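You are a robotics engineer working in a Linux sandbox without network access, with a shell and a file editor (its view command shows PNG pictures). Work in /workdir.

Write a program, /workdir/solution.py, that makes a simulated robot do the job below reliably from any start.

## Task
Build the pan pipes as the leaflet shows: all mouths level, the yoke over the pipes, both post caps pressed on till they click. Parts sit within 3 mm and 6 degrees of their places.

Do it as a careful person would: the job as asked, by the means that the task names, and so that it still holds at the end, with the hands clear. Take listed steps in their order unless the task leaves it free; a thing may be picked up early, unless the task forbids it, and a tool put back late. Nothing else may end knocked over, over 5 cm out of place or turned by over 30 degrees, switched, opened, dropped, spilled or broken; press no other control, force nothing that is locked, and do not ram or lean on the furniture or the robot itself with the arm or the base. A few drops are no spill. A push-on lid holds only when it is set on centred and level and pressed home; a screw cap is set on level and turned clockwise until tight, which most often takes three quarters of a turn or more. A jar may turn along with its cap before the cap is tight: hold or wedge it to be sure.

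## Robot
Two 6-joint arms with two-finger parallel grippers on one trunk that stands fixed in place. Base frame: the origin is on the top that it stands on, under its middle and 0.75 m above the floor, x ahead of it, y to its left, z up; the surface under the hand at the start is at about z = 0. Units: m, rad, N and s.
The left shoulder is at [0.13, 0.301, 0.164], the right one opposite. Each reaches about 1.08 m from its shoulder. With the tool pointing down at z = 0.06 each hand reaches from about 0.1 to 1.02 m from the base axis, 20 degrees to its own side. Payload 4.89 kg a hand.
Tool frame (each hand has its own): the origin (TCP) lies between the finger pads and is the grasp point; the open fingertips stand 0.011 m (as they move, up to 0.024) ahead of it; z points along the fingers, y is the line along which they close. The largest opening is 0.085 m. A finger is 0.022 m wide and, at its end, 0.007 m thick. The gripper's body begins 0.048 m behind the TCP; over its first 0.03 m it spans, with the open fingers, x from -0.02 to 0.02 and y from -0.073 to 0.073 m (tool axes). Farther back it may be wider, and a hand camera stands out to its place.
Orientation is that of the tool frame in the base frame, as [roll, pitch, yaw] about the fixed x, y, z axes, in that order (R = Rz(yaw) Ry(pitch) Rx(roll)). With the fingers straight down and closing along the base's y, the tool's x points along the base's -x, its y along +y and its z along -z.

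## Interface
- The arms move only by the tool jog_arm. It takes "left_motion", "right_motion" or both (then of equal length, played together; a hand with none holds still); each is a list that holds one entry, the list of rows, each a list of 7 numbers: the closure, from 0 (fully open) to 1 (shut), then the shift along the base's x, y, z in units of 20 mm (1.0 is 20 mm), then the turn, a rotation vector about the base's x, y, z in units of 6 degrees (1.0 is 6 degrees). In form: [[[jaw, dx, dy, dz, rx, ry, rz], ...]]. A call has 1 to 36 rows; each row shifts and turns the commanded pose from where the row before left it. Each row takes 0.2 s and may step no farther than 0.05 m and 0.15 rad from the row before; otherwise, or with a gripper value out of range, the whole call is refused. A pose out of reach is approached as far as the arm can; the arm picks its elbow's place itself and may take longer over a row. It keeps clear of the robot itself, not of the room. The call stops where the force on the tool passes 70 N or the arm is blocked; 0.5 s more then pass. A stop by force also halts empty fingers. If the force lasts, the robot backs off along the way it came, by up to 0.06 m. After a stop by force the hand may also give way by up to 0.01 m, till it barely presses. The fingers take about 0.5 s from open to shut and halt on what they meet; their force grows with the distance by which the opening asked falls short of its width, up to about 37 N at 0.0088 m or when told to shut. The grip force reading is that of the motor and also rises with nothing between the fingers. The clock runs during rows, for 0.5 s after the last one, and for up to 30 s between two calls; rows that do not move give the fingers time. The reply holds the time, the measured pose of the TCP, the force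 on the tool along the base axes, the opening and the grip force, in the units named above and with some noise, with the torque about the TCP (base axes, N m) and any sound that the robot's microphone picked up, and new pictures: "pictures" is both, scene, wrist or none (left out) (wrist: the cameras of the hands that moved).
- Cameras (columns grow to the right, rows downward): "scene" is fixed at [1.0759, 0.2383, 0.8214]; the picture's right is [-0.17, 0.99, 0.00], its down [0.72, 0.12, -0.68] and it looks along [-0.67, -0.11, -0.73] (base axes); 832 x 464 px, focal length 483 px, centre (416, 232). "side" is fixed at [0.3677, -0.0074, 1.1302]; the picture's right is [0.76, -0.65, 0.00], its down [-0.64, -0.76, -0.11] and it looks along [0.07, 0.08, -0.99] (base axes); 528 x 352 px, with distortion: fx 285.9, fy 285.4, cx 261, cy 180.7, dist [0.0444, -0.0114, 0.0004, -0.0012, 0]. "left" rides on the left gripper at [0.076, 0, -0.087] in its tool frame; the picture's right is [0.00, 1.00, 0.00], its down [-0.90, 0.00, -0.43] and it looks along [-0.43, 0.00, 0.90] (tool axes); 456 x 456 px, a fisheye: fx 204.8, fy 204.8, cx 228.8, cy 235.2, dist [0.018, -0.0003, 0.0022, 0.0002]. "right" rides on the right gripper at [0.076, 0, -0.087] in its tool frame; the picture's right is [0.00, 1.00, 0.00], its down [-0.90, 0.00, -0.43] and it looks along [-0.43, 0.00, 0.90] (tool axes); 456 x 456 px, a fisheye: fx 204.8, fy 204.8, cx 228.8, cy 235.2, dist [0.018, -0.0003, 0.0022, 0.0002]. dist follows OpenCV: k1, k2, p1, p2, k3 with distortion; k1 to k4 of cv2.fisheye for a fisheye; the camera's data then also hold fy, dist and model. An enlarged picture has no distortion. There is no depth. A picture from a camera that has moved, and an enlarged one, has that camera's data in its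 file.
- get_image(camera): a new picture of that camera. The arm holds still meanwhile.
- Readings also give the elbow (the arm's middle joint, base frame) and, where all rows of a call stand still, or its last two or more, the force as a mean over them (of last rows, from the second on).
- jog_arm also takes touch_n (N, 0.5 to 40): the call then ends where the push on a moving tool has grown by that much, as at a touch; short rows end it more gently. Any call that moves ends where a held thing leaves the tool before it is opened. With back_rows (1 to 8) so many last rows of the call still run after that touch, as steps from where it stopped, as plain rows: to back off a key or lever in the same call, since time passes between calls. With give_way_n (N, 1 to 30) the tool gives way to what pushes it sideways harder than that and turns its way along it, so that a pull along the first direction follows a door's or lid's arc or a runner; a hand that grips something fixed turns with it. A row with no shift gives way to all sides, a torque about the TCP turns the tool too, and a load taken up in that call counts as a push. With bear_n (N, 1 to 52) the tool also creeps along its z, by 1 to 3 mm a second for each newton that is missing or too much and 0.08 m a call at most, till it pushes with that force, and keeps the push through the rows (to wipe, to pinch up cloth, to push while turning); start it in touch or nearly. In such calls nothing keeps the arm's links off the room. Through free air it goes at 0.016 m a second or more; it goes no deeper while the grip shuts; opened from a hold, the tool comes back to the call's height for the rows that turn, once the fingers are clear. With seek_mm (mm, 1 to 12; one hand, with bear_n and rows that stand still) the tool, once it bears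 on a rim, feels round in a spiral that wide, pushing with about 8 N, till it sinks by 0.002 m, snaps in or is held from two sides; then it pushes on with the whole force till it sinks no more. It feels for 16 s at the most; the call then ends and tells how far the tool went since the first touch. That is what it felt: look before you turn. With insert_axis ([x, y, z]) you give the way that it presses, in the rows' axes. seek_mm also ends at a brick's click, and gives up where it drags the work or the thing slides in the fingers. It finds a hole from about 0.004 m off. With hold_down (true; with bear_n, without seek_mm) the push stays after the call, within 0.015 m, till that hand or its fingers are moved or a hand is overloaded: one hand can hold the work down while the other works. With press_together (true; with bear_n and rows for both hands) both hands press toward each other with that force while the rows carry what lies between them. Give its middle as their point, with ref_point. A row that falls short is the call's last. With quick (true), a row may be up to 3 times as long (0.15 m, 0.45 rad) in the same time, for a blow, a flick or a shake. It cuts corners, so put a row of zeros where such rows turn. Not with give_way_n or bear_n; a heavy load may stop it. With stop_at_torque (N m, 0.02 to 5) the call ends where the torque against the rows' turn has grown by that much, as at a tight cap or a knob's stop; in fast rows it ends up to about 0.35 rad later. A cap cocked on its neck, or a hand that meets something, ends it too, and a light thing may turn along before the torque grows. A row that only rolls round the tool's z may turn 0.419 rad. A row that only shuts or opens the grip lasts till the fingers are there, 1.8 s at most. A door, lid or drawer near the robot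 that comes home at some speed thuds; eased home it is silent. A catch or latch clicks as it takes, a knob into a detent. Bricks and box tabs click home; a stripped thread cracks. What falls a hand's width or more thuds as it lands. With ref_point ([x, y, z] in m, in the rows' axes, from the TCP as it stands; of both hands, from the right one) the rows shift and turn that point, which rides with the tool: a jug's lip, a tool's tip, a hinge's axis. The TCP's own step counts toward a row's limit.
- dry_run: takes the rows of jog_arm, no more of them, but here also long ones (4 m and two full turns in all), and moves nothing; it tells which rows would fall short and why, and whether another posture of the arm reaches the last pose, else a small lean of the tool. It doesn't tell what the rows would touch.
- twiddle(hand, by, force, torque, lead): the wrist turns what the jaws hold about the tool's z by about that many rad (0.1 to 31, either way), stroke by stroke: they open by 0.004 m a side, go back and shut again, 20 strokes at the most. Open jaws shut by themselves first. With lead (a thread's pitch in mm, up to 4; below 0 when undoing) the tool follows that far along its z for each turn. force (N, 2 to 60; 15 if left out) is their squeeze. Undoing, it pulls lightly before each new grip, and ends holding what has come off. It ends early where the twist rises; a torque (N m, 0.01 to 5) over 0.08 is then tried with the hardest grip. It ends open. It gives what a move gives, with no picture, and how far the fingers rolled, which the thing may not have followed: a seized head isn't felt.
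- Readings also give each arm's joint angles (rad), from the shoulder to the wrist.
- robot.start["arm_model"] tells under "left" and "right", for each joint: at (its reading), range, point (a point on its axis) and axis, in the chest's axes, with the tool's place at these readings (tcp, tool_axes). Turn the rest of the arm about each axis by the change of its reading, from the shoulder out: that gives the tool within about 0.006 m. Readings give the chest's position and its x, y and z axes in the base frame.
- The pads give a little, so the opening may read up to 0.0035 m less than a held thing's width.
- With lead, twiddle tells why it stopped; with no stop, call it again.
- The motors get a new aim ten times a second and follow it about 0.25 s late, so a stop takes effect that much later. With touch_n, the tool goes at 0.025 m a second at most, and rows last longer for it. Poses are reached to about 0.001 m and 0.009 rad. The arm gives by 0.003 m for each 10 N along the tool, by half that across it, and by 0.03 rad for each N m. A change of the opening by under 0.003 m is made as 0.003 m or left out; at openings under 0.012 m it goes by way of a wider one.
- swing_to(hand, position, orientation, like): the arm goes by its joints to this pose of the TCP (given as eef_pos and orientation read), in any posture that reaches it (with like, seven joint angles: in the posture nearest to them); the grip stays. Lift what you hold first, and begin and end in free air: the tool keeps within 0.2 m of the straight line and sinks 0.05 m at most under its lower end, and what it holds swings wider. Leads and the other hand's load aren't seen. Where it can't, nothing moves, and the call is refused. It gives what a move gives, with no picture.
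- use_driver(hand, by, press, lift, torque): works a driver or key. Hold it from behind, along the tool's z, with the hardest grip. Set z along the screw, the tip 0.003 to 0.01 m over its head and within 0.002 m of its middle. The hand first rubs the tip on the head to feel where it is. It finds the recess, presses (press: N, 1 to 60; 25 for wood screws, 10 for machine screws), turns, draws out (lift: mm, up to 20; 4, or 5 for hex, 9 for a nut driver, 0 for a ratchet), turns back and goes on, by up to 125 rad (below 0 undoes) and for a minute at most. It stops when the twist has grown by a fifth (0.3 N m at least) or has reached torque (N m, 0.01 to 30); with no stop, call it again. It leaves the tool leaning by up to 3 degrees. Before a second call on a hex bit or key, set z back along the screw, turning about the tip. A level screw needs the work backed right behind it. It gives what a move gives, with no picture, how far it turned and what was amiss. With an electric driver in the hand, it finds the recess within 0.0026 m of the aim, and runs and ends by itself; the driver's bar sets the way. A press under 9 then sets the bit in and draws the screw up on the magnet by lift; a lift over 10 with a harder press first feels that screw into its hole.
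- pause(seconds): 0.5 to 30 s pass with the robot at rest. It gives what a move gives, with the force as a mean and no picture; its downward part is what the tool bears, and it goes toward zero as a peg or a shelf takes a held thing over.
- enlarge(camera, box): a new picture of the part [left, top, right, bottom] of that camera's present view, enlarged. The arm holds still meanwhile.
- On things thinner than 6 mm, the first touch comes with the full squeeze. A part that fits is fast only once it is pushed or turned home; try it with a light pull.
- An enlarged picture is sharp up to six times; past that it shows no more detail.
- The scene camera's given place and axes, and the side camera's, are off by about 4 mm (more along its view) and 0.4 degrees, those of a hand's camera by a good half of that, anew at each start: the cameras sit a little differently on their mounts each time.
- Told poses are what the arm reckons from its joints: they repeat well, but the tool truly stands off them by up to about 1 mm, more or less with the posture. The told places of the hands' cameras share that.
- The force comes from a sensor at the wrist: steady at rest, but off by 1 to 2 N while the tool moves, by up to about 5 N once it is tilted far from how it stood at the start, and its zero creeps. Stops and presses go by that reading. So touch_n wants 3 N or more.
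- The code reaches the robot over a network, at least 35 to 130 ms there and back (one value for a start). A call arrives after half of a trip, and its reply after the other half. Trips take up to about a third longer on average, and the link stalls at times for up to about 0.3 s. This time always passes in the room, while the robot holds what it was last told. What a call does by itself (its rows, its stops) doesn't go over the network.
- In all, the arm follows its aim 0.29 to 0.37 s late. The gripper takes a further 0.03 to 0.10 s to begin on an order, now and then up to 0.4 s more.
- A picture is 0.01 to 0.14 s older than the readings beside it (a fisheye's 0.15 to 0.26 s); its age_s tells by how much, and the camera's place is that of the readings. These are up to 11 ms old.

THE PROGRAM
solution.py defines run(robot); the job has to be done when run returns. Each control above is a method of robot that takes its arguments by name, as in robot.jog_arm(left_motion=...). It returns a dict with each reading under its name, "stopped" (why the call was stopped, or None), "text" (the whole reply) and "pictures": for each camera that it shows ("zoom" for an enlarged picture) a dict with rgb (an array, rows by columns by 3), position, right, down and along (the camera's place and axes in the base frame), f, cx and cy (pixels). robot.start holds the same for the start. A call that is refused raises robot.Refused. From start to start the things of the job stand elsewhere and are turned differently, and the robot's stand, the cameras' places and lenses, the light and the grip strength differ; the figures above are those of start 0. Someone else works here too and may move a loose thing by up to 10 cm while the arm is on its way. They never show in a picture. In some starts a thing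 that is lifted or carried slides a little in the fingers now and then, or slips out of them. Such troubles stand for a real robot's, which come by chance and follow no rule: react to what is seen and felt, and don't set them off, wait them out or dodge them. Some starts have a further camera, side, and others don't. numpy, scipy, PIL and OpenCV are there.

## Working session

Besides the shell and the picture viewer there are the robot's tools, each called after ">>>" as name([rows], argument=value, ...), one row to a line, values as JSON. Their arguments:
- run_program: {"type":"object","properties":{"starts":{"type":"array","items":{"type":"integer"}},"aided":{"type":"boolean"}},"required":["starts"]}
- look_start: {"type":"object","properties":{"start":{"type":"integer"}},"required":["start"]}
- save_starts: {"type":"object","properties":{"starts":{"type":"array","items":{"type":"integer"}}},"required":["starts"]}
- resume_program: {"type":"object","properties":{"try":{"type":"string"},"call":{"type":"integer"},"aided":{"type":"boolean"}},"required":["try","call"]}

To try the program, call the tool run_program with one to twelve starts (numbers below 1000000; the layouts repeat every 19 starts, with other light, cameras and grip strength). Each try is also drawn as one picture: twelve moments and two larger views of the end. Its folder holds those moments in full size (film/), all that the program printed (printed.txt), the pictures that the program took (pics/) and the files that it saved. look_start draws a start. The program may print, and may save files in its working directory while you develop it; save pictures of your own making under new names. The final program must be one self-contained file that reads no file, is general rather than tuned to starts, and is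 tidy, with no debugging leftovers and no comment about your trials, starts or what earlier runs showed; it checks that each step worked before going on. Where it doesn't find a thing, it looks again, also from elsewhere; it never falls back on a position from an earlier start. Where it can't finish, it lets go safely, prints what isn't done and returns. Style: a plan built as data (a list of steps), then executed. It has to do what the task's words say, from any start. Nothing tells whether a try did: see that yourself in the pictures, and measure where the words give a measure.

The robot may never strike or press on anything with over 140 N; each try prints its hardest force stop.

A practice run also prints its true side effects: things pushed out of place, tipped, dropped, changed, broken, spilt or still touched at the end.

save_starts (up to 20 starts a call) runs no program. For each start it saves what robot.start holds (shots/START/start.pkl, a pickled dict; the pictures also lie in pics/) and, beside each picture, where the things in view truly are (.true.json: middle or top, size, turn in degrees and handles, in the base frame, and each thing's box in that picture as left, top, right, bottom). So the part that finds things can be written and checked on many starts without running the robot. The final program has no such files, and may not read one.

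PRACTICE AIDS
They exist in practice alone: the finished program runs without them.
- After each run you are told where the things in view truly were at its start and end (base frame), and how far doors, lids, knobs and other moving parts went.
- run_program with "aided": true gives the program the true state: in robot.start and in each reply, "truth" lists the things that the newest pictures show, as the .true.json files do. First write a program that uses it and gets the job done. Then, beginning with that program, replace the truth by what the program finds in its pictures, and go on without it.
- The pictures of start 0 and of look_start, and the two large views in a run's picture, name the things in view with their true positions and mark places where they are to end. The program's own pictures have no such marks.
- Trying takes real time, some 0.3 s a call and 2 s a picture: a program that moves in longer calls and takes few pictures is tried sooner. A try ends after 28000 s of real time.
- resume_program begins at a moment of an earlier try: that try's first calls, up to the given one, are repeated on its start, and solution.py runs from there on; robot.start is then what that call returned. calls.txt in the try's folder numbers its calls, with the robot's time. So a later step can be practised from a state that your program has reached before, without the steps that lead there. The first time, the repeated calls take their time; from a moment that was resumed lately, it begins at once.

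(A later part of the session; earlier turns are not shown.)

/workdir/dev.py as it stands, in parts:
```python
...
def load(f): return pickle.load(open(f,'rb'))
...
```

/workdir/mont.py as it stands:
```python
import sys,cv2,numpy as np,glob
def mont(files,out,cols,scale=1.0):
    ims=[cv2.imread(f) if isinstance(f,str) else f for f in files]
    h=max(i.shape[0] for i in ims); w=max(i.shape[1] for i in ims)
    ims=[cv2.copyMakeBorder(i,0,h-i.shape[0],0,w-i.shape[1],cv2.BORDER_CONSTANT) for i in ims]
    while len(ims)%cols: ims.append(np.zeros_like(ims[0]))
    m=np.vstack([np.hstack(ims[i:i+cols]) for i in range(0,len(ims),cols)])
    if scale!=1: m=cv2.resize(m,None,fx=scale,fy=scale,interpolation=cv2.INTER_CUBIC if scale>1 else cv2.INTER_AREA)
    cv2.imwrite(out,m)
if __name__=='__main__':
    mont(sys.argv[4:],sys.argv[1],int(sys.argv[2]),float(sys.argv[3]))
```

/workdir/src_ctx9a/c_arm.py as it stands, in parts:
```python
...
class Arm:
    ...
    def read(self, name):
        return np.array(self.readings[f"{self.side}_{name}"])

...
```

```bash
cd /workdir && awk '/^STEP 3/{exit} {print}' runs/041_start118/log.txt | cut -c1-260; cat src/d_find.py
```

```text
STEP 0 find the board 0.0
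STEP 1 find the frame and the parts 10.3
find frame [358. 111.   0.] -89.99999999999999 0.13340491
mouths [[ 304.   304.   404.   404.   404.7  404.   304.6]
 [ -99.3  460.  -100.   390.  -169.3  320.7  390. ]
 [ 163.4  105.    99.7   90.7  138.7  181.4  147.7]
 [  44.9   32.    30.3   26.1   23.5   23.2   22.8]]
  spot [ 0.6 -0.5  0. ] 0.3 0.68 1.0
  spot [-0.5  0.2  0. ] -0.4 0.61 1.0
  spot [0.7 0.5 0. ] -1.5 0.61 1.0
  spot [-0.3  0.2  0. ] -0.7 0.74 1.0
  spot [ 0.2 -0.4  0. ] -0.4 0.61 1.0
  spot [-0.3  0.1 -0. ] -1.1 0.69 1.0
  spot [-0.  -0.1  0. ] -1.5 0.62 1.0
  spot [-0.1 -0.   0. ] -1.0 0.7 1.0
  spot [-0.1 -0.   0. ] -0.6 0.53 1.0
calib 9 [ 0.3  0.1  1.6 -0.2 -1.6  0.8] [0.1 0.1 0.1 0.  0.1 0.1 0.1 0.1 0.2 0.1 0.1 0.  0.  0.1 0.  0.  0.1 0. ] [405.  320.2 182.9]
board [328.7 110.3   0. ] -89.62368354296714
find frame [360.7 110.5   0. ] -89.62368354296714 0.13384365
frame [359.8 110.2   0. ] -89.96169303497045 0.85
find yoke [215.5 111.   27.8] -90.08631145850228 0.13607258674262923 0.077255204 0.5667447306791569
mouths [[ 304.7  305.1  404.8  404.9  405.3  305.6  404.6]
 [ -99.1  460.2  -99.9  389.5 -169.2  390.2  320.8]
 [ 162.   103.4   98.3   88.6  137.3  146.1  180. ]
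 [  44.1   32.    28.8   25.7   24.3   23.9   23.5]]
fallen [306.8 324.2  61.8] [-179.6    4.8] 0.54 378
   again [ 0.7 -0.6 -1.8]
  attitude [310.9 326.   65.9] 8.636675418377957 0.31 [0.351, 0.013]
fallen [303.2 322.4  54.8] [-63.1  14. ] 0.61 378
  attitude [300.7 324.2  65.2] 11.86299345459277 0.27 [0.189, 0.006]
caps [(0.23, array([ 200.4, -142.5,   24. ])), (0.21, array([161.2, 347.2,  24. ])), (0.12, array([ 314.9, -223.8,   24. ])), (0.12, array([ 303.1, -251.9,   24. ])), (0.11, array([313.2, 336.2,  24. ])), (0.11, array([297.4, 306.1,  24. ]))]
glints [array([ 198.3, -144.9,   24. ]), array([159.2, 347.4,  24. ]), array([ 313.4, -226.7,   24. ]), array([ 303.3, -256.1,   24. ]), array([314.1, 333.4,  24. ])]
STEP 2 set in the do pipe 164.8
 grasp do pipe 270 0 0.12 9.0 38.0
  spot [ 0.5 -0.8  0. ] -0.8 0.51 1.0
  spot [-0.2  0.4  0. ] 0.2 0.32 1.0
 width 0.0157 38.6 [0.  0.1 0.9]
 held 1 [-0.3  0.1  0.2] [-2.   2.4  0. ] [-0.8 -0.3  0.2] 0.89 0.0157 0 0
 held 2 [ 0.  -0.1 -0.2] [-0.  -0.4 -0. ] [ 0.1 -0.1 -0.2] 0.99 0.0157 0 0
  frame [0.1 0.1 0. ] 0.92
 miss [0.9 0.3 0. ]
 miss [-0.4 -0.3  0. ]
 after [359.8 192.3  22.9] -0.3 [-0.8  0.1  3.2] 0.3
  spot [ 0.2 -0.1  0. ] -0.3 0.45 1.0
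# ---------------------------------------------------------------- finding the parts from afar

MAT_COLOUR = np.array([110.0, 116.0, 132.0])


class Grid:
    """A level raster, on which views are laid over one another."""

    def __init__(self, pose, half, cell):
        x, y = np.meshgrid(*(np.arange(-h, h + cell / 2, cell) for h in half), indexing="ij")
        self.pose, self.cell = pose, cell
        self.points = pose(np.stack([x, y, 0 * x], -1)) * [1, 1, 0]

    def stack(self, views, layer, height):
        """The layer in each view, as if all lay at the height; NaN where a view doesn't show the place."""
        sheets = []
        for view in views:
            pixels = view.project(self.points + UP * height)
            sheets.append(np.where(view.clear(pixels), view.sample(layer, pixels), np.nan))
        return np.array(sheets, np.float32)

    def near(self, pose, half):
        return (abs(pose.inverse()(self.points)[..., :2]) < half).all(-1)

    def mean(self, values, mask):
        """The mean of the known values under the mask, moved to each cell; NaN where few are known."""
        known, kernel = np.isfinite(values), mask.astype(np.float32) / mask.sum()
        total, share = (cv2.filter2D(v.astype(np.float32), -1, kernel, borderType=cv2.BORDER_CONSTANT)
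                        for v in (np.where(known, values, 0), known))
        return np.where(share > 0.4, total / np.maximum(share, 0.4), np.nan)

    def stencil(self, radius, yaw=0.0):
        n = int(np.ceil(radius / self.cell))
        x, y = np.mgrid[-n:n + 1, -n:n + 1] * self.cell
        return x * np.cos(yaw) + y * np.sin(yaw), y * np.cos(yaw) - x * np.sin(yaw)

    def rectangle(self, values, half, band):
        """The place where a rectangle stands out most from the band round it, and by how much."""
        best, contrast = None, -np.inf
        for yaw in np.radians(np.arange(-90, 90, 3)):
            x, y = self.stencil(np.linalg.norm(half + band), yaw)
            beyond = np.maximum(abs(x) - half[0], abs(y) - half[1])
            score = np.nan_to_num(self.mean(values, beyond < 0) - self.mean(values, (beyond > 0) & (beyond < band)), nan=-1)
            if score.max() > contrast:
                best, contrast = Pose.flat(self.points.reshape(-1, 3)[score.argmax()], self.pose.yaw + yaw), score.max()
        return best, contrast

    def spots(self, values, inner, outer):
        """How much small round things stand out, at the cells where they do most; 0 elsewhere."""
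        distance = np.hypot(*self.stencil(outer))
        score = np.nan_to_num(self.mean(values, distance < inner)
                              - self.mean(values, (distance > outer - 0.004) & (distance <= outer)))
        return score * (score == ndimage.maximum_filter(score, footprint=distance < outer))


def ranked(sheets, share):
    """For each cell, the value that this share of the views which show it fall short of."""
    count = np.isfinite(sheets).sum(0)
    index = np.round(share * np.maximum(count - 1, 0)).astype(int)
    return np.take_along_axis(np.sort(sheets, 0), index[None], 0)[0]


def find_board(views):
    """The blue mat that the kit is laid out on."""
    grid = Grid(Pose((0.45, 0.1, 0)), (0.45, 0.9), 0.01)
    votes = []
    for warmth in grid.stack(views, "warm", BOARD_TOP):
        if np.isfinite(warmth).any():
            blue = np.nanquantile(warmth, 0.6) - warmth
            votes.append(np.where(np.isfinite(blue) & (blue > -0.07), (blue > 0.045) & (blue < 0.2), np.nan))
    board, contrast = grid.rectangle(np.nan_to_num(ranked(np.array(votes), 0.6), nan=0.4), BOARD_HALF, 0.04)
    return board if contrast > 0.4 else None


def balance(views, board):
    """Sets the camera's gains so that the mat gets its known colour."""
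    points = Grid(board, BOARD_HALF - 0.02, 0.01).points.reshape(-1, 3) + UP * BOARD_TOP
    colours = []
    for view in views:
        pixels = view.project(points)
        u = pixels[view.clear(pixels)].round().astype(int)
        colours.append(view.picture["rgb"][u[:, 1], u[:, 0]].astype(float))
        view.layers.clear()
    colours = np.vstack(colours)
    blue = colours[:, 2] / (colours[:, 0] + 10)
    views[0].lens.gain = MAT_COLOUR / np.median(colours[blue > np.quantile(blue, 0.3)], 0)


def fit_board(views, board):
    """The board's exact place, from where the mat meets its wooden border."""
    def outlines(pose):
        edge = rectangle(BOARD_HALF - BORDER, BOARD_TOP, 0.02)
        return [in_clear(loop(view, pose, "warm", edge, hole=True), pose) for view in views]

    return fit_pose(board, outlines, [0.02, 0.02, 0, 0, 0, 0.05], (0.02, 0.014, 0.008))[0]


def floor_at(board, point):
    return BOARD_TOP if (abs(board.inverse()(point)[:2]) < BOARD_HALF + 0.004).all() else 0.0


def find_frame(views, board, filled, yaw):
    """The frame's rough place. The dark sockets tell its ends apart; once some are filled, its last yaw does."""
    grid = Grid(board, BOARD_HALF + 0.08, 0.003)
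    values = np.clip(ranked(grid.stack(views, "warm", FRAME_PLATE), 0.3), -0.05, 0.1)
    frame, contrast = grid.rectangle(values, FRAME_HALF, 0.015)
    print("find frame", frame.p * 1000, np.degrees(frame.yaw), contrast)  # dev
    if contrast < 0.06:
        return None
    if filled:
        return frame * Pose.flat((0, 0, 0), np.pi * (np.cos(frame.yaw - yaw) < 0))

    def darkness(pose):
        middles, rims = pose(RIMS), pose(RIMS[:, None] + [(0, -0.011, 0), (0, 0.011, 0)])
        return sum(((view.sample("light", view.project(rims)).mean(1) - view.sample("light", view.project(middles)))
                    * view.clear(view.project(middles))).sum() for view in views)

    shifts = [(dx, dy, 0) for dx in np.arange(-2, 3) * 0.003 for dy in np.arange(-2, 3) * 0.003]
    return max((frame * Pose.flat(shift, spin) for shift in shifts for spin in (0, np.pi)), key=darkness)


def find_yoke(views, board, frame):
    """The yoke's rough pose, on its sleepers or flat on the board."""
    grid, height = Grid(board, BOARD_HALF + 0.12, 0.003), YOKE_REST - 0.005
    values = np.clip(ranked(grid.stack(views, "red", height), 0.6), -0.03, 0.1)
    values[grid.near(frame, FRAME_HALF + 0.01)] = np.nan
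    rough, contrast = grid.rectangle(values, YOKE_HALF, 0.012)

    def outlines(pose):
        return [in_clear(silhouette(view, pose, "red", YOKE_CORNERS, 0.004), pose) for view in views]

    yoke, share = fit_pose(rough.shifted(UP * height), outlines, [0.005, 0.005, 0.005, 0, 0.002, 0.03],
                           (0.008, 0.005, 0.003), least=0.008, snug=0.001)
    print("find yoke", yoke.p * 1000, np.degrees(yoke.yaw), np.degrees(yoke.lean), contrast, share)  # dev
    return yoke if contrast > 0.025 else None


def mouth_score(views, middles, core=0.001):
    """How much the places look like a pipe's mouth, in the three views that see them most steeply."""
    scores, slants = [], []
    for view in views:
        bore, rim = (view.project(middles[..., None, :] + ring(r, n=n)) for r, n in ((core, 4), (0.007, 8)))
        bright, clear = np.sort(view.sample("light", rim), -1)[..., :6].mean(-1), view.clear(rim).all(-1)
        golden = np.clip(np.sort(view.sample("gold", rim), -1)[..., :6].mean(-1) / 0.15, 0, 1)
        scores.append(clear * golden * (bright - view.sample("light", bore).mean(-1)) / (bright + 0.1))
        slants.append(np.where(clear, unit(middles - view.camera.p)[..., 2], 0))
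    return np.take_along_axis(np.array(scores), np.argsort(slants, 0)[:3], 0).mean(0)


def shaft_score(views, mouth):
    """How golden the pipe under a mouth shows in slanting views, its colour band aside; it may lean a little."""
    depths = np.r_[0.008, 0.012, np.linspace(0.04, mouth[2] - 0.02, 8)]
    points = mouth + (np.vstack([ring(0, n=1), ring(0.07, n=6), ring(0.14, n=12)]) - UP)[:, None] * depths[:, None]
    golden = []
    for view in views:
        pixels = view.project(points)
        shown = view.clear(pixels) & (unit(view.camera.p - mouth)[2] < 0.87)
        golden.append(np.where(shown, view.sample("gold", pixels) > 0.1, np.nan))
    return np.nan_to_num(ranked(np.array(golden), 0.3)).mean(1).max()


def find_pipes(views, board, frame, lengths, others=()):
    """The mouths of the pipes of these lengths that stand apart from the frame and the others; None where none shows."""
    grid = Grid(board, BOARD_HALF + 0.12, 0.002)
    golden = np.min([ranked(grid.stack(views, "gold", z), 0.4) for z in (0.025, 0.045, 0.06)], 0) > 0.1
    taken = np.any([grid.near(frame, FRAME_HALF)] + [grid.near(pose, 0.014) for pose in others], 0)
    places = grid.points[ndimage.binary_dilation(golden, iterations=4) & ~taken]
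    middles = places[:, None] + UP * np.arange(0.072, 0.2, 0.003)[:, None]
    scores, mouths, merits = mouth_score(views, middles), [], []
    while len(mouths) < len(lengths) + 2 and scores.size and scores.max() > 0.2:
        best = np.unravel_index(scores.argmax(), scores.shape)
        fine = middles[best] + np.mgrid[-2:3, -2:3, -4:5].reshape(3, -1).T * 0.0007
        mouth = fine[mouth_score(views, fine, 0.0025).argmax()]
        if shaft_score(views, mouth) > 0.55:
            mouths.append(mouth)
            merits.append(scores[best])
            scores[np.linalg.norm(places - places[best[0]], axis=1) < 0.022] = 0
        scores[np.linalg.norm(middles - middles[best], axis=-1) < 0.01] = 0
    print("mouths", np.array([(*m * 1000, s * 100) for s, m in zip(merits, mouths)]).T)  # dev
    heights = np.array([mouth[2] - floor_at(board, mouth) for mouth in mouths])

    def match(offset):
        misfit = abs(heights - offset - np.array(lengths)[:, None])
        gain = np.where(misfit < 0.0045, np.array(merits) - 30 * misfit, 0)
        pairs = {i: k for i, k in zip(*linear_sum_assignment(gain, maximize=True)) if gain[i, k] > 0}
        return sum(gain[pair] for pair in pairs.items()), pairs

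    offsets = [-0.003] if views[0].lens.calibrated else np.arange(-0.016, 0.016, 0.001)
    pairs = max(map(match, offsets), key=lambda result: result[0])[1]
    return [mouths[pairs[i]] if i in pairs else None for i in range(len(lengths))]


def mask_known(views, known):
    """Gives each view a layer "stray": its gold, but NaN where it shows the hand or one of the known points."""
    for view in views:
        hidden, pixels = np.zeros(view.size[::-1], bool), view.project(known)
        hidden[tuple(pixels[view.shows(pixels)].round().astype(int).T[::-1])] = True
        clear = view.clear(np.dstack(np.meshgrid(*map(np.arange, view.size))))
        view.layers["stray"] = np.where(clear & ~ndimage.binary_dilation(hidden, np.ones((5, 5))), view.layer("gold"), np.nan)


def find_fallen_pipe(views, board, known, length):
    """The rough pose of a pipe that lies or leans any way, clear of the known points; its ends may be mixed up."""
    mask_known(views, known)
    signs = [np.nan_to_num(np.sign(view.layer("stray") - np.where(view.layer("light") > 0.65, 0.06, 0.15))) for view in views]

    def support(points):
        votes = np.array([ndimage.map_coordinates(sign, np.moveaxis(view.project(points), -1, 0)[::-1], order=0)
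                          for view, sign in zip(views, signs)], np.int8)
        return np.where(points[..., 2] > 0.002, votes.sum(0) / (abs(votes).sum(0) + 2), -1)

    places = Grid(board, BOARD_HALF + (0.12, 0.2), 0.006).points.reshape(-1, 3)
    layers = [places + UP * height for height in np.arange(0.008, 0.17, 0.006)]
    seeds = np.vstack([layer[support(layer) > 0.3] for layer in layers])
    pairs = cKDTree(seeds).query_pairs(length, output_type="ndarray")
    ends = seeds[pairs[np.linalg.norm(np.diff(seeds[pairs], axis=1)[:, 0], axis=1) > 0.03]]
    if not len(ends):
        return None
    ends, along = ends[::1 + len(ends) // 1500], np.linspace(-0.5, 0.5, 16)[:, None] * length
    axes = unit(ends[:, 1] - ends[:, 0])
    middles = ends.mean(1) + np.linspace(-0.3, 0.3, 9)[:, None, None] * length * axes
    scores = np.maximum(support(middles[..., None, :] + along * axes[:, None]), -0.3).mean(-1)
    best = np.unravel_index(scores.argmax(), scores.shape)
    axis = axes[best[1]] * np.copysign(1, axes[best[1], 2])
    print("fallen", middles[best] * 1000, np.degrees([np.arctan2(axis[1], axis[0]), np.arccos(axis[2])]), round(scores.max(), 2), len(seeds))  # dev
    return posed(middles[best], leaning(np.arctan2(axis[1], axis[0]), np.arccos(axis[2])), length) if scores.max() > 0.2 else None


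def find_caps(views, board, frame, known):
    """The tops of small golden things that stand clear of the known points, the plainest first."""
    grid, found, low = Grid(board, BOARD_HALF + 0.14, 0.002), [], cKDTree(known[known[:, 2] < 0.06, :2])
    mask_known(views, known)
    floors = np.select([grid.near(frame, FRAME_HALF), grid.near(board, BOARD_HALF + 0.003)], [FRAME_PLATE, BOARD_TOP])
    for floor in (0.0, BOARD_TOP, FRAME_PLATE):
        values = np.minimum(ranked(grid.stack(views, "stray", floor + 0.008), 0.4), 0.25)
        scores = grid.spots(values, 0.006, 0.017) * (floors == floor)
        found += [(score, place + UP * (floor + CAP_HEIGHT))
                  for score, place in zip(scores[scores > 0.06], grid.points[scores > 0.06]) if low.query(place[:2])[0] > 0.005]
    print("caps", [(round(float(s), 2), p * 1000) for s, p in sorted(found, key=lambda f: -f[0])][:6])  # dev
    tops = []
    for _, top in sorted(found, key=lambda f: -f[0]):
        if all(np.linalg.norm(top - other) > 2 * CAP_RADIUS for other in tops):
            tops.append(top)
    return tops
```

```bash
cd /workdir && cat src/b_view.py; cat dev.py; cat surveyset.py
```

```text
# ---------------------------------------------------------------- geometry

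UP = np.array([0.0, 0.0, 1.0])


def turn(vector):
    return Rotation.from_rotvec(vector).as_matrix()


def turn_of(matrix):
    return Rotation.from_matrix(matrix).as_rotvec()


def unit(v):
    return v / np.linalg.norm(v, axis=-1, keepdims=True)


def wrap(angle):
    return (angle + np.pi) % (2 * np.pi) - np.pi


def ring(radius, centre=(0, 0, 0), n=32):
    a = np.arange(n) * 2 * np.pi / n
    return np.c_[radius * np.cos(a), radius * np.sin(a), np.zeros(n)] + centre


def lathe(profile, centre=(0, 0, 0), n=48):
    """Points on a body of revolution; the profile lists (radius, height)."""
    return np.vstack([ring(r, UP * z + centre, n) for r, z in profile])


def polygon(corners, spacing):
    """Points all round a closed line through the corners."""
    return np.vstack([np.linspace(a, b, 1 + int(np.linalg.norm(b - a) / spacing), endpoint=False)
                      for a, b in zip(corners, np.roll(corners, -1, 0))])


def rectangle(half, height, spacing):
    return polygon(np.array([(*half * s, height) for s in ((1, 1), (-1, 1), (-1, -1), (1, -1))]), spacing)


def at_height(eye, points, height):
    """Where the rays from the eye through the points pass the height."""
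    return eye + (points - eye) * (height - eye[2]) / (points - eye)[..., 2:]


class Pose:
    """A rigid placement: position p and axes R."""

    def __init__(self, p=(0, 0, 0), R=np.eye(3)):
        self.p, self.R = np.array(p, float), np.array(R, float)

    @staticmethod
    def flat(p, yaw=0.0):
        return Pose(p, turn(UP * yaw))

    def __call__(self, points):
        return np.asarray(points, float) @ self.R.T + self.p

    def __mul__(self, other):
        return Pose(self(other.p), self.R @ other.R)

    def inverse(self):
        return Pose(-self.R.T @ self.p, self.R.T)

    def shifted(self, d):
        return Pose(self.p + d, self.R)

    def nudged(self, x):
        """Shifted by x[:3] along and turned by x[3:] about its own axes."""
        return self * Pose(x[:3], turn(x[3:]))

    @property
    def yaw(self):
        return np.arctan2(self.R[1, 0], self.R[0, 0])

    @property
    def lean(self):
        return np.arccos(np.clip(self.R[2, 2], -1, 1))


def leaning(yaw, lean):
    """Axes whose z leans toward the yaw; their y stays level."""
    return turn(UP * yaw) @ turn([0, lean, 0])


def posed(middle, axes, height):
    """The pose of a part of that height, given its middle."""
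    return Pose(middle + axes[:, 2] * height / 2, axes)


# ---------------------------------------------------------------- pictures

class Lens:
    """What is learnt about a camera: its mounting error and its colour balance."""

    def __init__(self):
        self.error = np.zeros(6)
        self.gain = np.ones(3)
        self.calibrated = False


class View:
    """A picture together with the camera that took it."""

    def __init__(self, picture, lens):
        self.picture, self.lens = picture, lens
        axes = np.array([picture["right"], picture["down"], picture["along"]]).T
        self.told = Pose(picture["position"], Rotation.from_matrix(axes).as_matrix())
        self.focal = np.array([picture["f"], picture.get("fy", picture["f"])])
        self.centre = np.array([picture["cx"], picture["cy"]]) - 0.5
        self.size = np.array(picture["rgb"].shape[1::-1])
        self.layers = {}

    @property
    def camera(self):
        return self.told.nudged(self.lens.error)

    def project(self, points):
        q = self.camera.inverse()(points)
        model, k = self.picture.get("model"), self.picture.get("dist")
        if model == "fisheye":
            r = np.maximum(np.hypot(q[..., 0], q[..., 1]), 1e-9)
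            t = np.arctan2(r, q[..., 2])
            u = q[..., :2] * (t * np.polyval([*k[::-1], 1], t * t) / r)[..., None]
        else:
            u = q[..., :2] / np.maximum(q[..., 2:], 1e-3)
            if model == "radial":
                u = u * np.polyval([k[4], k[1], k[0], 1], np.minimum((u * u).sum(-1), 2))[..., None]
        return u * self.focal + self.centre

    def shows(self, pixels, margin=2):
        inside = ((pixels >= margin) & (pixels < self.size - 1 - margin)).all(-1)
        if self.picture.get("model") == "fisheye":
            inside &= np.linalg.norm(pixels - self.centre, axis=-1) < 0.5 * self.size[0]
        return inside

    def clear(self, pixels):
        """Which pixels show the room, and not the camera's own open hand."""
        aside, down = np.moveaxis((pixels - self.centre) / self.focal, -1, 0)
        hand = (down > 0.29) | ((down > 0.09) & (abs(abs(aside) - 0.41) < 0.14))
        return self.shows(pixels, 4) & ~(hand & (self.picture.get("model") == "fisheye"))

    def layer(self, name):
        """One colour measure of the picture, in which the mat and the table are low."""
        if name not in self.layers:
            rgb = cv2.GaussianBlur(self.picture["rgb"].astype(np.float32), (0, 0), 0.7)
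            r, g, b = (rgb * self.lens.gain.astype(np.float32)).transpose(2, 0, 1) / 255
            self.layers[name] = {
                "light": lambda: (r + g + b) / 3,
                "warm": lambda: (r - b) / (r + b + 0.15),
                "red": lambda: (r - g) / (r + g + 0.15),
                "gold": lambda: (g - b) / (g + b + 0.15),
                "brass": lambda: np.clip(np.maximum((g - b) / (g + b + 0.05), rgb[..., 0] / 100 - 2.15), 0, 0.3),
            }[name]()
        return self.layers[name]

    def sample(self, name, pixels):
        return ndimage.map_coordinates(self.layer(name), [pixels[..., 1], pixels[..., 0]],
                                       order=1, mode="nearest")


# ---------------------------------------------------------------- fitting outlines to edges

class Outline:
    """Points of a part's model at which a colour measure falls along the given picture normals.

    Where the layer names several measures, they may change either way.
    """

    def __init__(self, view, layer, points, normals):
        self.view, self.layer, self.points, self.normals = view, layer, points, normals

    def only(self, keep):
        return Outline(self.view, self.layer, self.points[keep], self.normals[keep])


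def loop(view, pose, layer, points, hole=False):
    """A closed convex edge round something bright in the layer, or round a hole in it."""
    u = view.project(pose(points))
    along = unit(unit(np.roll(u, -1, 0) - u) + unit(u - np.roll(u, 1, 0)))
    normals = np.c_[along[:, 1], -along[:, 0]]
    outward = np.sign((normals * (u - u.mean(0))).sum())
    return Outline(view, layer, points, normals * (-outward if hole else outward))


def silhouette(view, pose, layer, points, spacing=0.002):
    """The contour that the view has of the convex body round the points."""
    hull = points[cv2.convexHull(view.project(pose(points)).astype(np.float32), returnPoints=False)[:, 0]]
    return loop(view, pose, layer, polygon(hull, spacing))


def in_clear(outline, pose):
    """The part of the outline that the camera's own hand doesn't hide."""
    return outline.only(outline.view.clear(outline.view.project(pose(outline.points))))


def in_sight(eye, points, obstacles):
    """Which of the points the obstacles, a tree of points, don't hide from the eye."""
    rays = points[:, None] + np.arange(0.006, 0.25, 0.004)[:, None] * unit(eye - points)[:, None]
    return np.isinf(obstacles.query(rays, distance_upper_bound=0.004)[0]).all(1)


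def find_edges(outline, pose, reach, least):
    """The steepest fall within reach (m) of each point; returns the points kept and their pixels."""
    view, world = outline.view, pose(outline.points)
    u = view.project(world)
    per_metre = np.linalg.norm(view.project(world + view.camera.R[:, 0] * 1e-4) - u, axis=1) / 1e-4
    span = np.maximum(reach * per_metre, 2.0)
    steps = np.linspace(-1, 1, 41)
    lines = u[:, None] + (span[:, None] * steps)[..., None] * outline.normals[:, None]
    offset = outline.normals[:, None] * 0.75
    falls = [view.sample(name, lines - offset) - view.sample(name, lines + offset) for name in outline.layer.split()]
    fall = falls[0] if len(falls) == 1 else np.linalg.norm(falls, axis=0)
    best = np.clip((fall * (1 - 0.4 * steps ** 2)).argmax(1), 1, len(steps) - 2)
    rows = np.arange(len(u))
    for _ in range(4):
        best = np.clip(best + np.sign(fall[rows, best + 1] - fall[rows, best - 1]).astype(int)
                       * (np.maximum(fall[rows, best + 1], fall[rows, best - 1]) > fall[rows, best]),
                       1, len(steps) - 2)
    a, b, c = (fall[rows, best + k] for k in (-1, 0, 1))
    shown = view.shows(u, 4)
    keep = shown & (b >= np.maximum(a, c)) & (b > least)
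    where = steps[best] + (steps[1] - steps[0]) * 0.5 * (a - c) / np.minimum(a - 2 * b + c, -1e-9)
    pixels = u + (where * span)[:, None] * outline.normals
    return outline.only(keep), pixels[keep], per_metre[keep], shown.sum()


def fit_pose(pose, outlines, doubt, reaches=(0.003, 0.002, 0.001, 0.0007), least=0.012, snug=0.0004):
    """Moves the pose till outlines(pose) lie on the pictures' edges.

    doubt holds the expected error along and about the pose's own axes; 0 fixes that motion.
    Returns the pose and the share of outline points that have an edge within snug (m).
    """
    doubt = np.array(doubt, float)
    free, x, share = doubt > 0, np.zeros(6), 0.0
    for reach in reaches:
        now = pose.nudged(x)
        found = [find_edges(o, now, reach, least) for o in outlines(now) if len(o.points)]
        if sum(len(pixels) for _, pixels, _, _ in found) < 8:
            return now, 0.0

        def misses(x):
            placed = pose.nudged(x)
            return np.concatenate([((o.view.project(placed(o.points)) - pixels) * o.normals).sum(1) / scale
                                   for o, pixels, scale, _ in found])

        for _ in range(5):
            miss = misses(x)
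            slope = np.array([(misses(x + 1e-6 * e) - miss) / 1e-6 for e in np.eye(6)[free]]).T
            weight = 1 / (0.0003 ** 2 * (1 + (miss / (0.25 * reach)) ** 2))
            prior = 1 / doubt[free] ** 2
            x[free] -= np.linalg.solve(slope.T * weight @ slope + np.diag(prior),
                                       slope.T @ (weight * miss) + prior * x[free])
        share = (abs(misses(x)) < snug).sum() / max(1, sum(shown for *_, shown in found))
    return pose.nudged(x), share


import itertools, pickle, glob, json, sys
import cv2, numpy as np
from scipy import ndimage
from scipy.optimize import least_squares, linear_sum_assignment
from scipy.spatial import cKDTree
from scipy.spatial.transform import Rotation
from mont import mont
np.set_printoptions(suppress=True,precision=2,linewidth=160)
def load(f): return pickle.load(open(f,'rb'))
for _f in sorted(glob.glob('/workdir/src/*.py')): exec(compile(open(_f).read(),_f,'exec'))
def draw(view,pose,outs,scale=2,im=None):
    if im is None: im=cv2.resize(view.picture['rgb'][:,:,::-1].copy(),None,fx=scale,fy=scale,interpolation=cv2.INTER_CUBIC)
    for o in outs:
        if o.view is view:
            for u in (view.project(pose(o.points))+0.5)*scale-0.5:
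                if abs(u).max()<5000: cv2.circle(im,tuple(int(v) for v in np.round(u)),1 if scale>1 else 0,(0,255,0),-1)
    return im
Y0={0:.06,2:.26}
for s in (3,4,11,18):Y0[s]=.11
for s in (5,6,8,10,13,14,16):Y0[s]=.16
for s in (1,7,9,12,15,17):Y0[s]=.31
def pic(f):
    d=json.load(open(f.replace('.png','.json'))); d['rgb']=cv2.imread(f)[:,:,::-1].copy(); return d
def keep(*a): pass
def state(d,n):
    class U(pickle.Unpickler):
        def persistent_load(s,k): return None if k=='robot' else globals()[k]
    job=Job.__new__(Job); job.__dict__.update(U(open(f'/workdir/runs/{d}/state{n}.pkl','rb')).load()); return job
exec(open('/workdir/dev.py').read())
import re,builtins,os
def truth(layout):
    T={}
    for f in glob.glob(f'/workdir/shots/{layout}/pics/*.true.json'):
        for t in json.load(open(f))['things']: T[(t['name'],tuple(np.round(t['centre'],2)))]=t
    return list(T.values())
def surveys():
    for f in sorted(glob.glob('/workdir/runs/0[2-9]*/survey1.pkl')):
        d=os.path.dirname(f)
        if not os.path.exists(d+'/held1.pkl'): continue
        L=Lens(); L.error,L.gain=load(d+'/held1.pkl')[3:5]; L.calibrated=True
        s=int(d.split('start')[-1]); y0=Y0[s%19]
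        yield d[14:],s%19,[View(p,L) for p in load(f)],Pose.flat((.325,y0,0),-np.pi/2),Pose.flat((.36,y0,0),-np.pi/2)
def known(layout,frame):
    pts=[frame(frame_body())]
    for t in truth(layout):
        c=np.array(t['centre'])
        if t['name'].endswith(' pipe'):
            pts+=[column(PIPE_RADIUS,.009,t['foot_top_z'][1],c*[1,1,0]),block((-.016,-.016,0),(.016,.016,.031))+c*[1,1,0]]
        if 'yoke' in t['name']:
            Y=Pose.flat(c+UP*.004,-np.pi/2); sl=block((-0.006, -0.022, -YOKE_REST), (0.006, 0.022, -YOKE_THICK))
            pts+=[Y(Yoke().body),Y(sl+(.095,0,0)),Y(sl-(.095,0,0))]
    P=np.vstack(pts)
    return P[(abs(frame.inverse()(P)) > (*FRAME_HALF + 0.001, FRAME_PLATE + 0.001)).any(1)]
```

View /workdir/runs/041_start118/film.png

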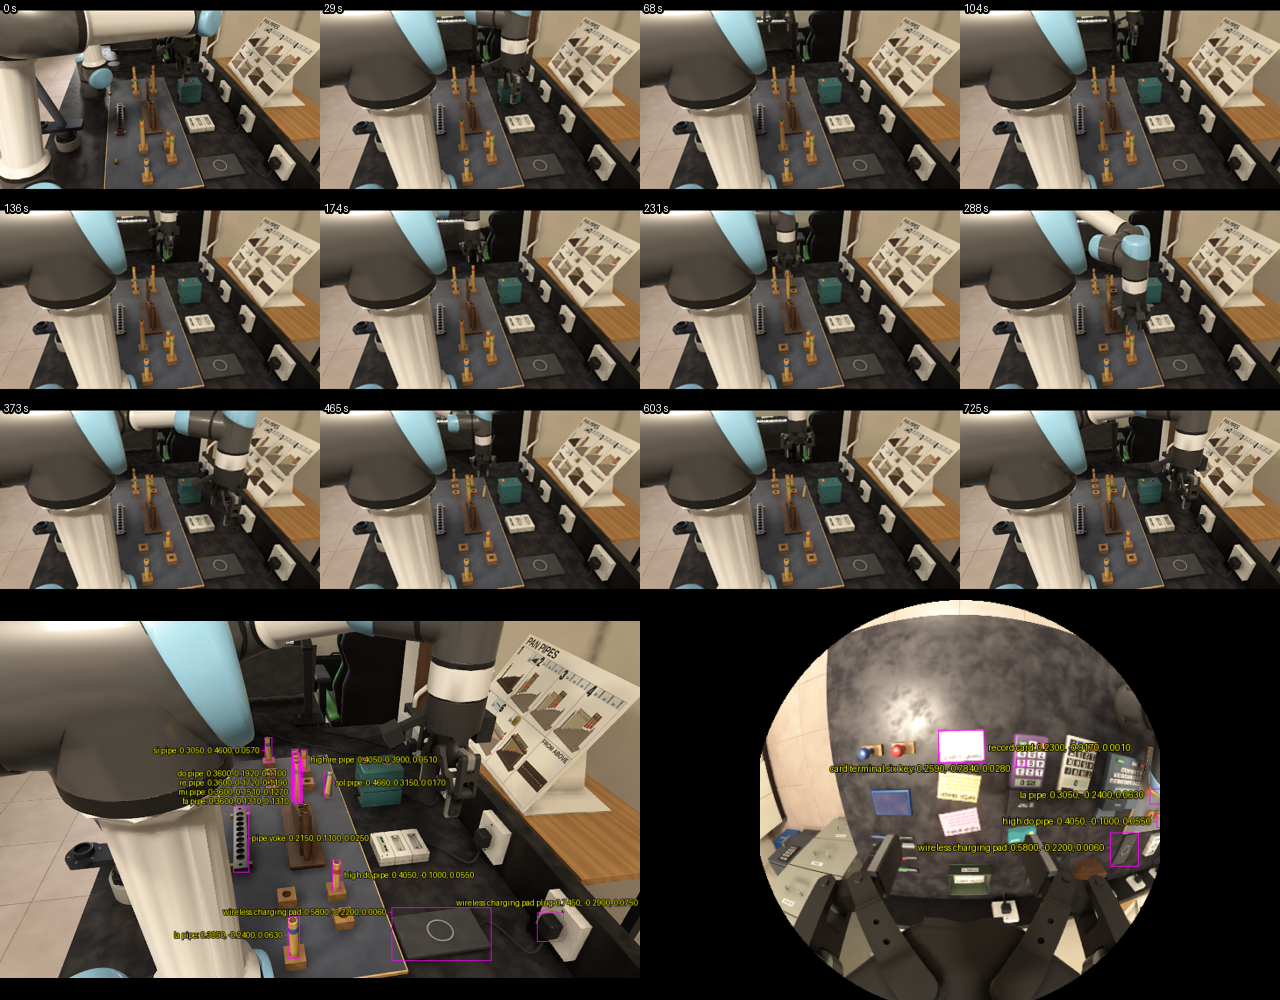

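```bash
cd /workdir; for d in runs/03[3-9]* runs/04*; do echo -n "$d: "; grep -A3 -m1 '^mouths' $d/log.txt | tail -1; done 2>/dev/null | cut -c1-140
cat > /tmp/v.py <<'E'
exec(open('/workdir/dev.py').read())
P=load('/workdir/runs/041_start118/survey1.pkl')
ims=[p['rgb'][:,:,::-1] for p in P]
ims.append(load('/workdir/runs/041_start122/survey1.pkl')[1]['rgb'][:,:,::-1])
cv2.imwrite('/tmp/o.png',np.vstack([np.hstack(ims[:4]),np.hstack(ims[4:8])]))
E
python3 /tmp/v.py
```

```text
runs/033_start60:  [  50.1   49.1   44.8   42.    39.9   38.    37.1   36.6   32.8]]
runs/033_start61:  [  53.5   53.3   50.9   49.8   49.1   45.6   45.3   42.3   34.2   23.8]]
runs/033_start62:  [  56.9   56.5   55.4   54.2   51.6   45.9   43.6   42.    37.6]]
runs/033_start63:  [  54.5   52.6   49.8   48.4   47.5   46.5   42.2   41.4   33.8]]
runs/033_start64:  [ 48.1  46.1  45.4  44.6  44.   43.   39.4  34.7  34.7]]
runs/033_start65:  [  44.6   43.    39.4   39.4   38.6   32.1   30.8   30.3   24.6   21.7]]
runs/033_start66:  [ 54.2  52.8  52.4  50.6  46.   41.4  40.6  30.1  30.1  23.5]]
runs/033_start67:  [  39.9   36.2   32.2   32.1   29.4   25.5   23.4   23.1   21.1]]
runs/033_start68:  [  64.6   61.9   60.7   60.5   58.    56.8   56.3   54.8   54.2   23.8   21.4]]
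runs/033_start69:  [ 54.1  52.   45.4  44.7  44.1  39.4  36.7  36.3  35.6  24.8]]
runs/034_start70:  [  57.9   53.2   52.5   48.    47.4   44.8   44.2   43.    41.5   20.4]]
runs/034_start71:  [  46.9   45.5   45.2   41.9   40.7   39.7   37.6   34.9   32.6]]
runs/034_start72:  [ 55.7  54.6  53.4  53.4  52.3  49.1  45.6  40.1  38.3]]
runs/034_start73:  [  60.4   59.1   57.9   56.5   53.2   52.3   51.6   50.6   43. ]]
runs/034_start74:  [ 61.4  53.9  53.2  52.8  50.7  50.6  45.6  44.7  39.8]]
runs/034_start75:  [  58.6   49.8   49.    49.    47.3   45.8   45.    36.2   34.3   20.4]]
runs/034_start76:  [  49.3   49.    46.1   43.8   43.8   43.6   39.6   39.1   36. ]]
runs/034_start77:  [ 51.9  50.2  47.4  46.   45.6  41.2  39.7  39.4  38.7]]
runs/034_start78:  [ 48.5  46.3  44.   41.2  39.3  35.7  33.6  28.7  23.5]]
runs/034_start88:  [ 53.3  52.8  50.3  49.1  48.6  44.4  42.4  37.7  36.2]]
runs/035_start74: runs/036_start76:  [  49.4   47.5   47.3   44.6   44.4   41.5   40.9   37.2   37.1]]
runs/036_start78:  [ 47.7  45.5  42.8  41.   40.4  35.9  34.5  29.4  23.6]]
runs/037_start100:  [  57.9   57.5   57.5   55.8   53.7   52.6   51.7   50.7   50.    22.6   22.2]]
runs/037_start101:  [  59.3   55.8   55.8   54.4   53.2   52.3   48.    44.1   43.9   23.1]]
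runs/037_start102:  [ 49.2  47.8  42.5  42.4  40.2  38.3  36.6  32.4  27.4]]
runs/037_start103:  [  59.6   57.9   56.8   55.    54.1   53.7   50.1   48.7   47.8   21.7]]
runs/037_start104:  [ 66.   63.4  57.9  57.5  57.4  55.7  54.4  54.1  52.   23.4  20.7]]
runs/037_start105:  [  57.4   55.    52.9   49.4   49.2   48.3   45.1   42.2   41.6   20.7]]
runs/037_start106:  [  59.    57.2   51.3   50.2   46.    45.7   43.7   43.    36.3   20.6]]
runs/037_start107:  [ 51.   46.5  45.9  41.5  39.3  38.9  34.3  32.8  30.9]]
runs/037_start108:  [  55.5   52.6   51.4   48.7   45.6   43.2   42.    41.7   37.5   21.6]]
runs/037_start109:  [  54.6   53.6   53.    52.7   48.5   44.5   43.4   42.5   35.    25.    20.9]]
runs/038_start105: runs/039_start105: runs/040_start110:  [ 39.4  38.5  38.5  35.5  33.9  29.7  27.6  25.7  23.2]]
runs/040_start111:  [  58.    54.6   54.4   51.6   51.5   45.8   44.    41.8   34.1   20.4   20.2]]
runs/040_start112:  [  62.9   60.9   60.7   60.4   57.7   55.2   54.9   48.6   48.1   24.    23.7]]
runs/040_start113:  [  55.7   51.1   47.6   46.1   43.8   41.2   39.1   33.1   26.1   20.8]]
runs/040_start114:  [  57.1   56.7   54.1   51.5   49.    47.4   47.    41.1   38.1   21.6]]
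runs/040_start115:  [ 55.9  55.5  50.1  49.4  48.5  46.5  45.4  35.5  35.3]]
runs/040_start116:  [  52.    44.7   39.7   38.5   36.7   36.4   35.    34.7   32.8   20.6]]
runs/040_start117:  [  58.9   58.6   55.7   51.7   49.4   48.2   43.    38.3   32.7   22.6   21. ]]
runs/041_start111:  [  57.6   56.3   55.4   51.8   51.6   45.5   44.2   42.5   36.5   20.7   20.7]]
runs/041_start112:  [  62.9   60.5   58.6   58.5   56.4   56.3   54.1   49.2   48.5   23.7   22.6]]
runs/041_start118:  [  44.9   32.    30.3   26.1   23.5   23.2   22.8]]
runs/041_start119:  [  54.7   53.4   52.2   49.5   45.6   43.5   40.3   40.1   39.2   25.2]]
runs/041_start120:  [  49.3   48.1   44.7   42.9   39.3   38.9   36.8   33.9   30.7   26.1]]
runs/041_start121:  [ 42.7  40.7  40.4  39.5  38.3  38.1  33.3  33.1  30.9]]
runs/041_start122:  [  51.6   48.1   45.8   45.1   44.8   41.6   40.5   39.5   38.4   22. ]]
runs/041_start123:  [ 54.4  54.1  50.7  48.   47.1  46.7  45.9  43.8  41.2]]
```

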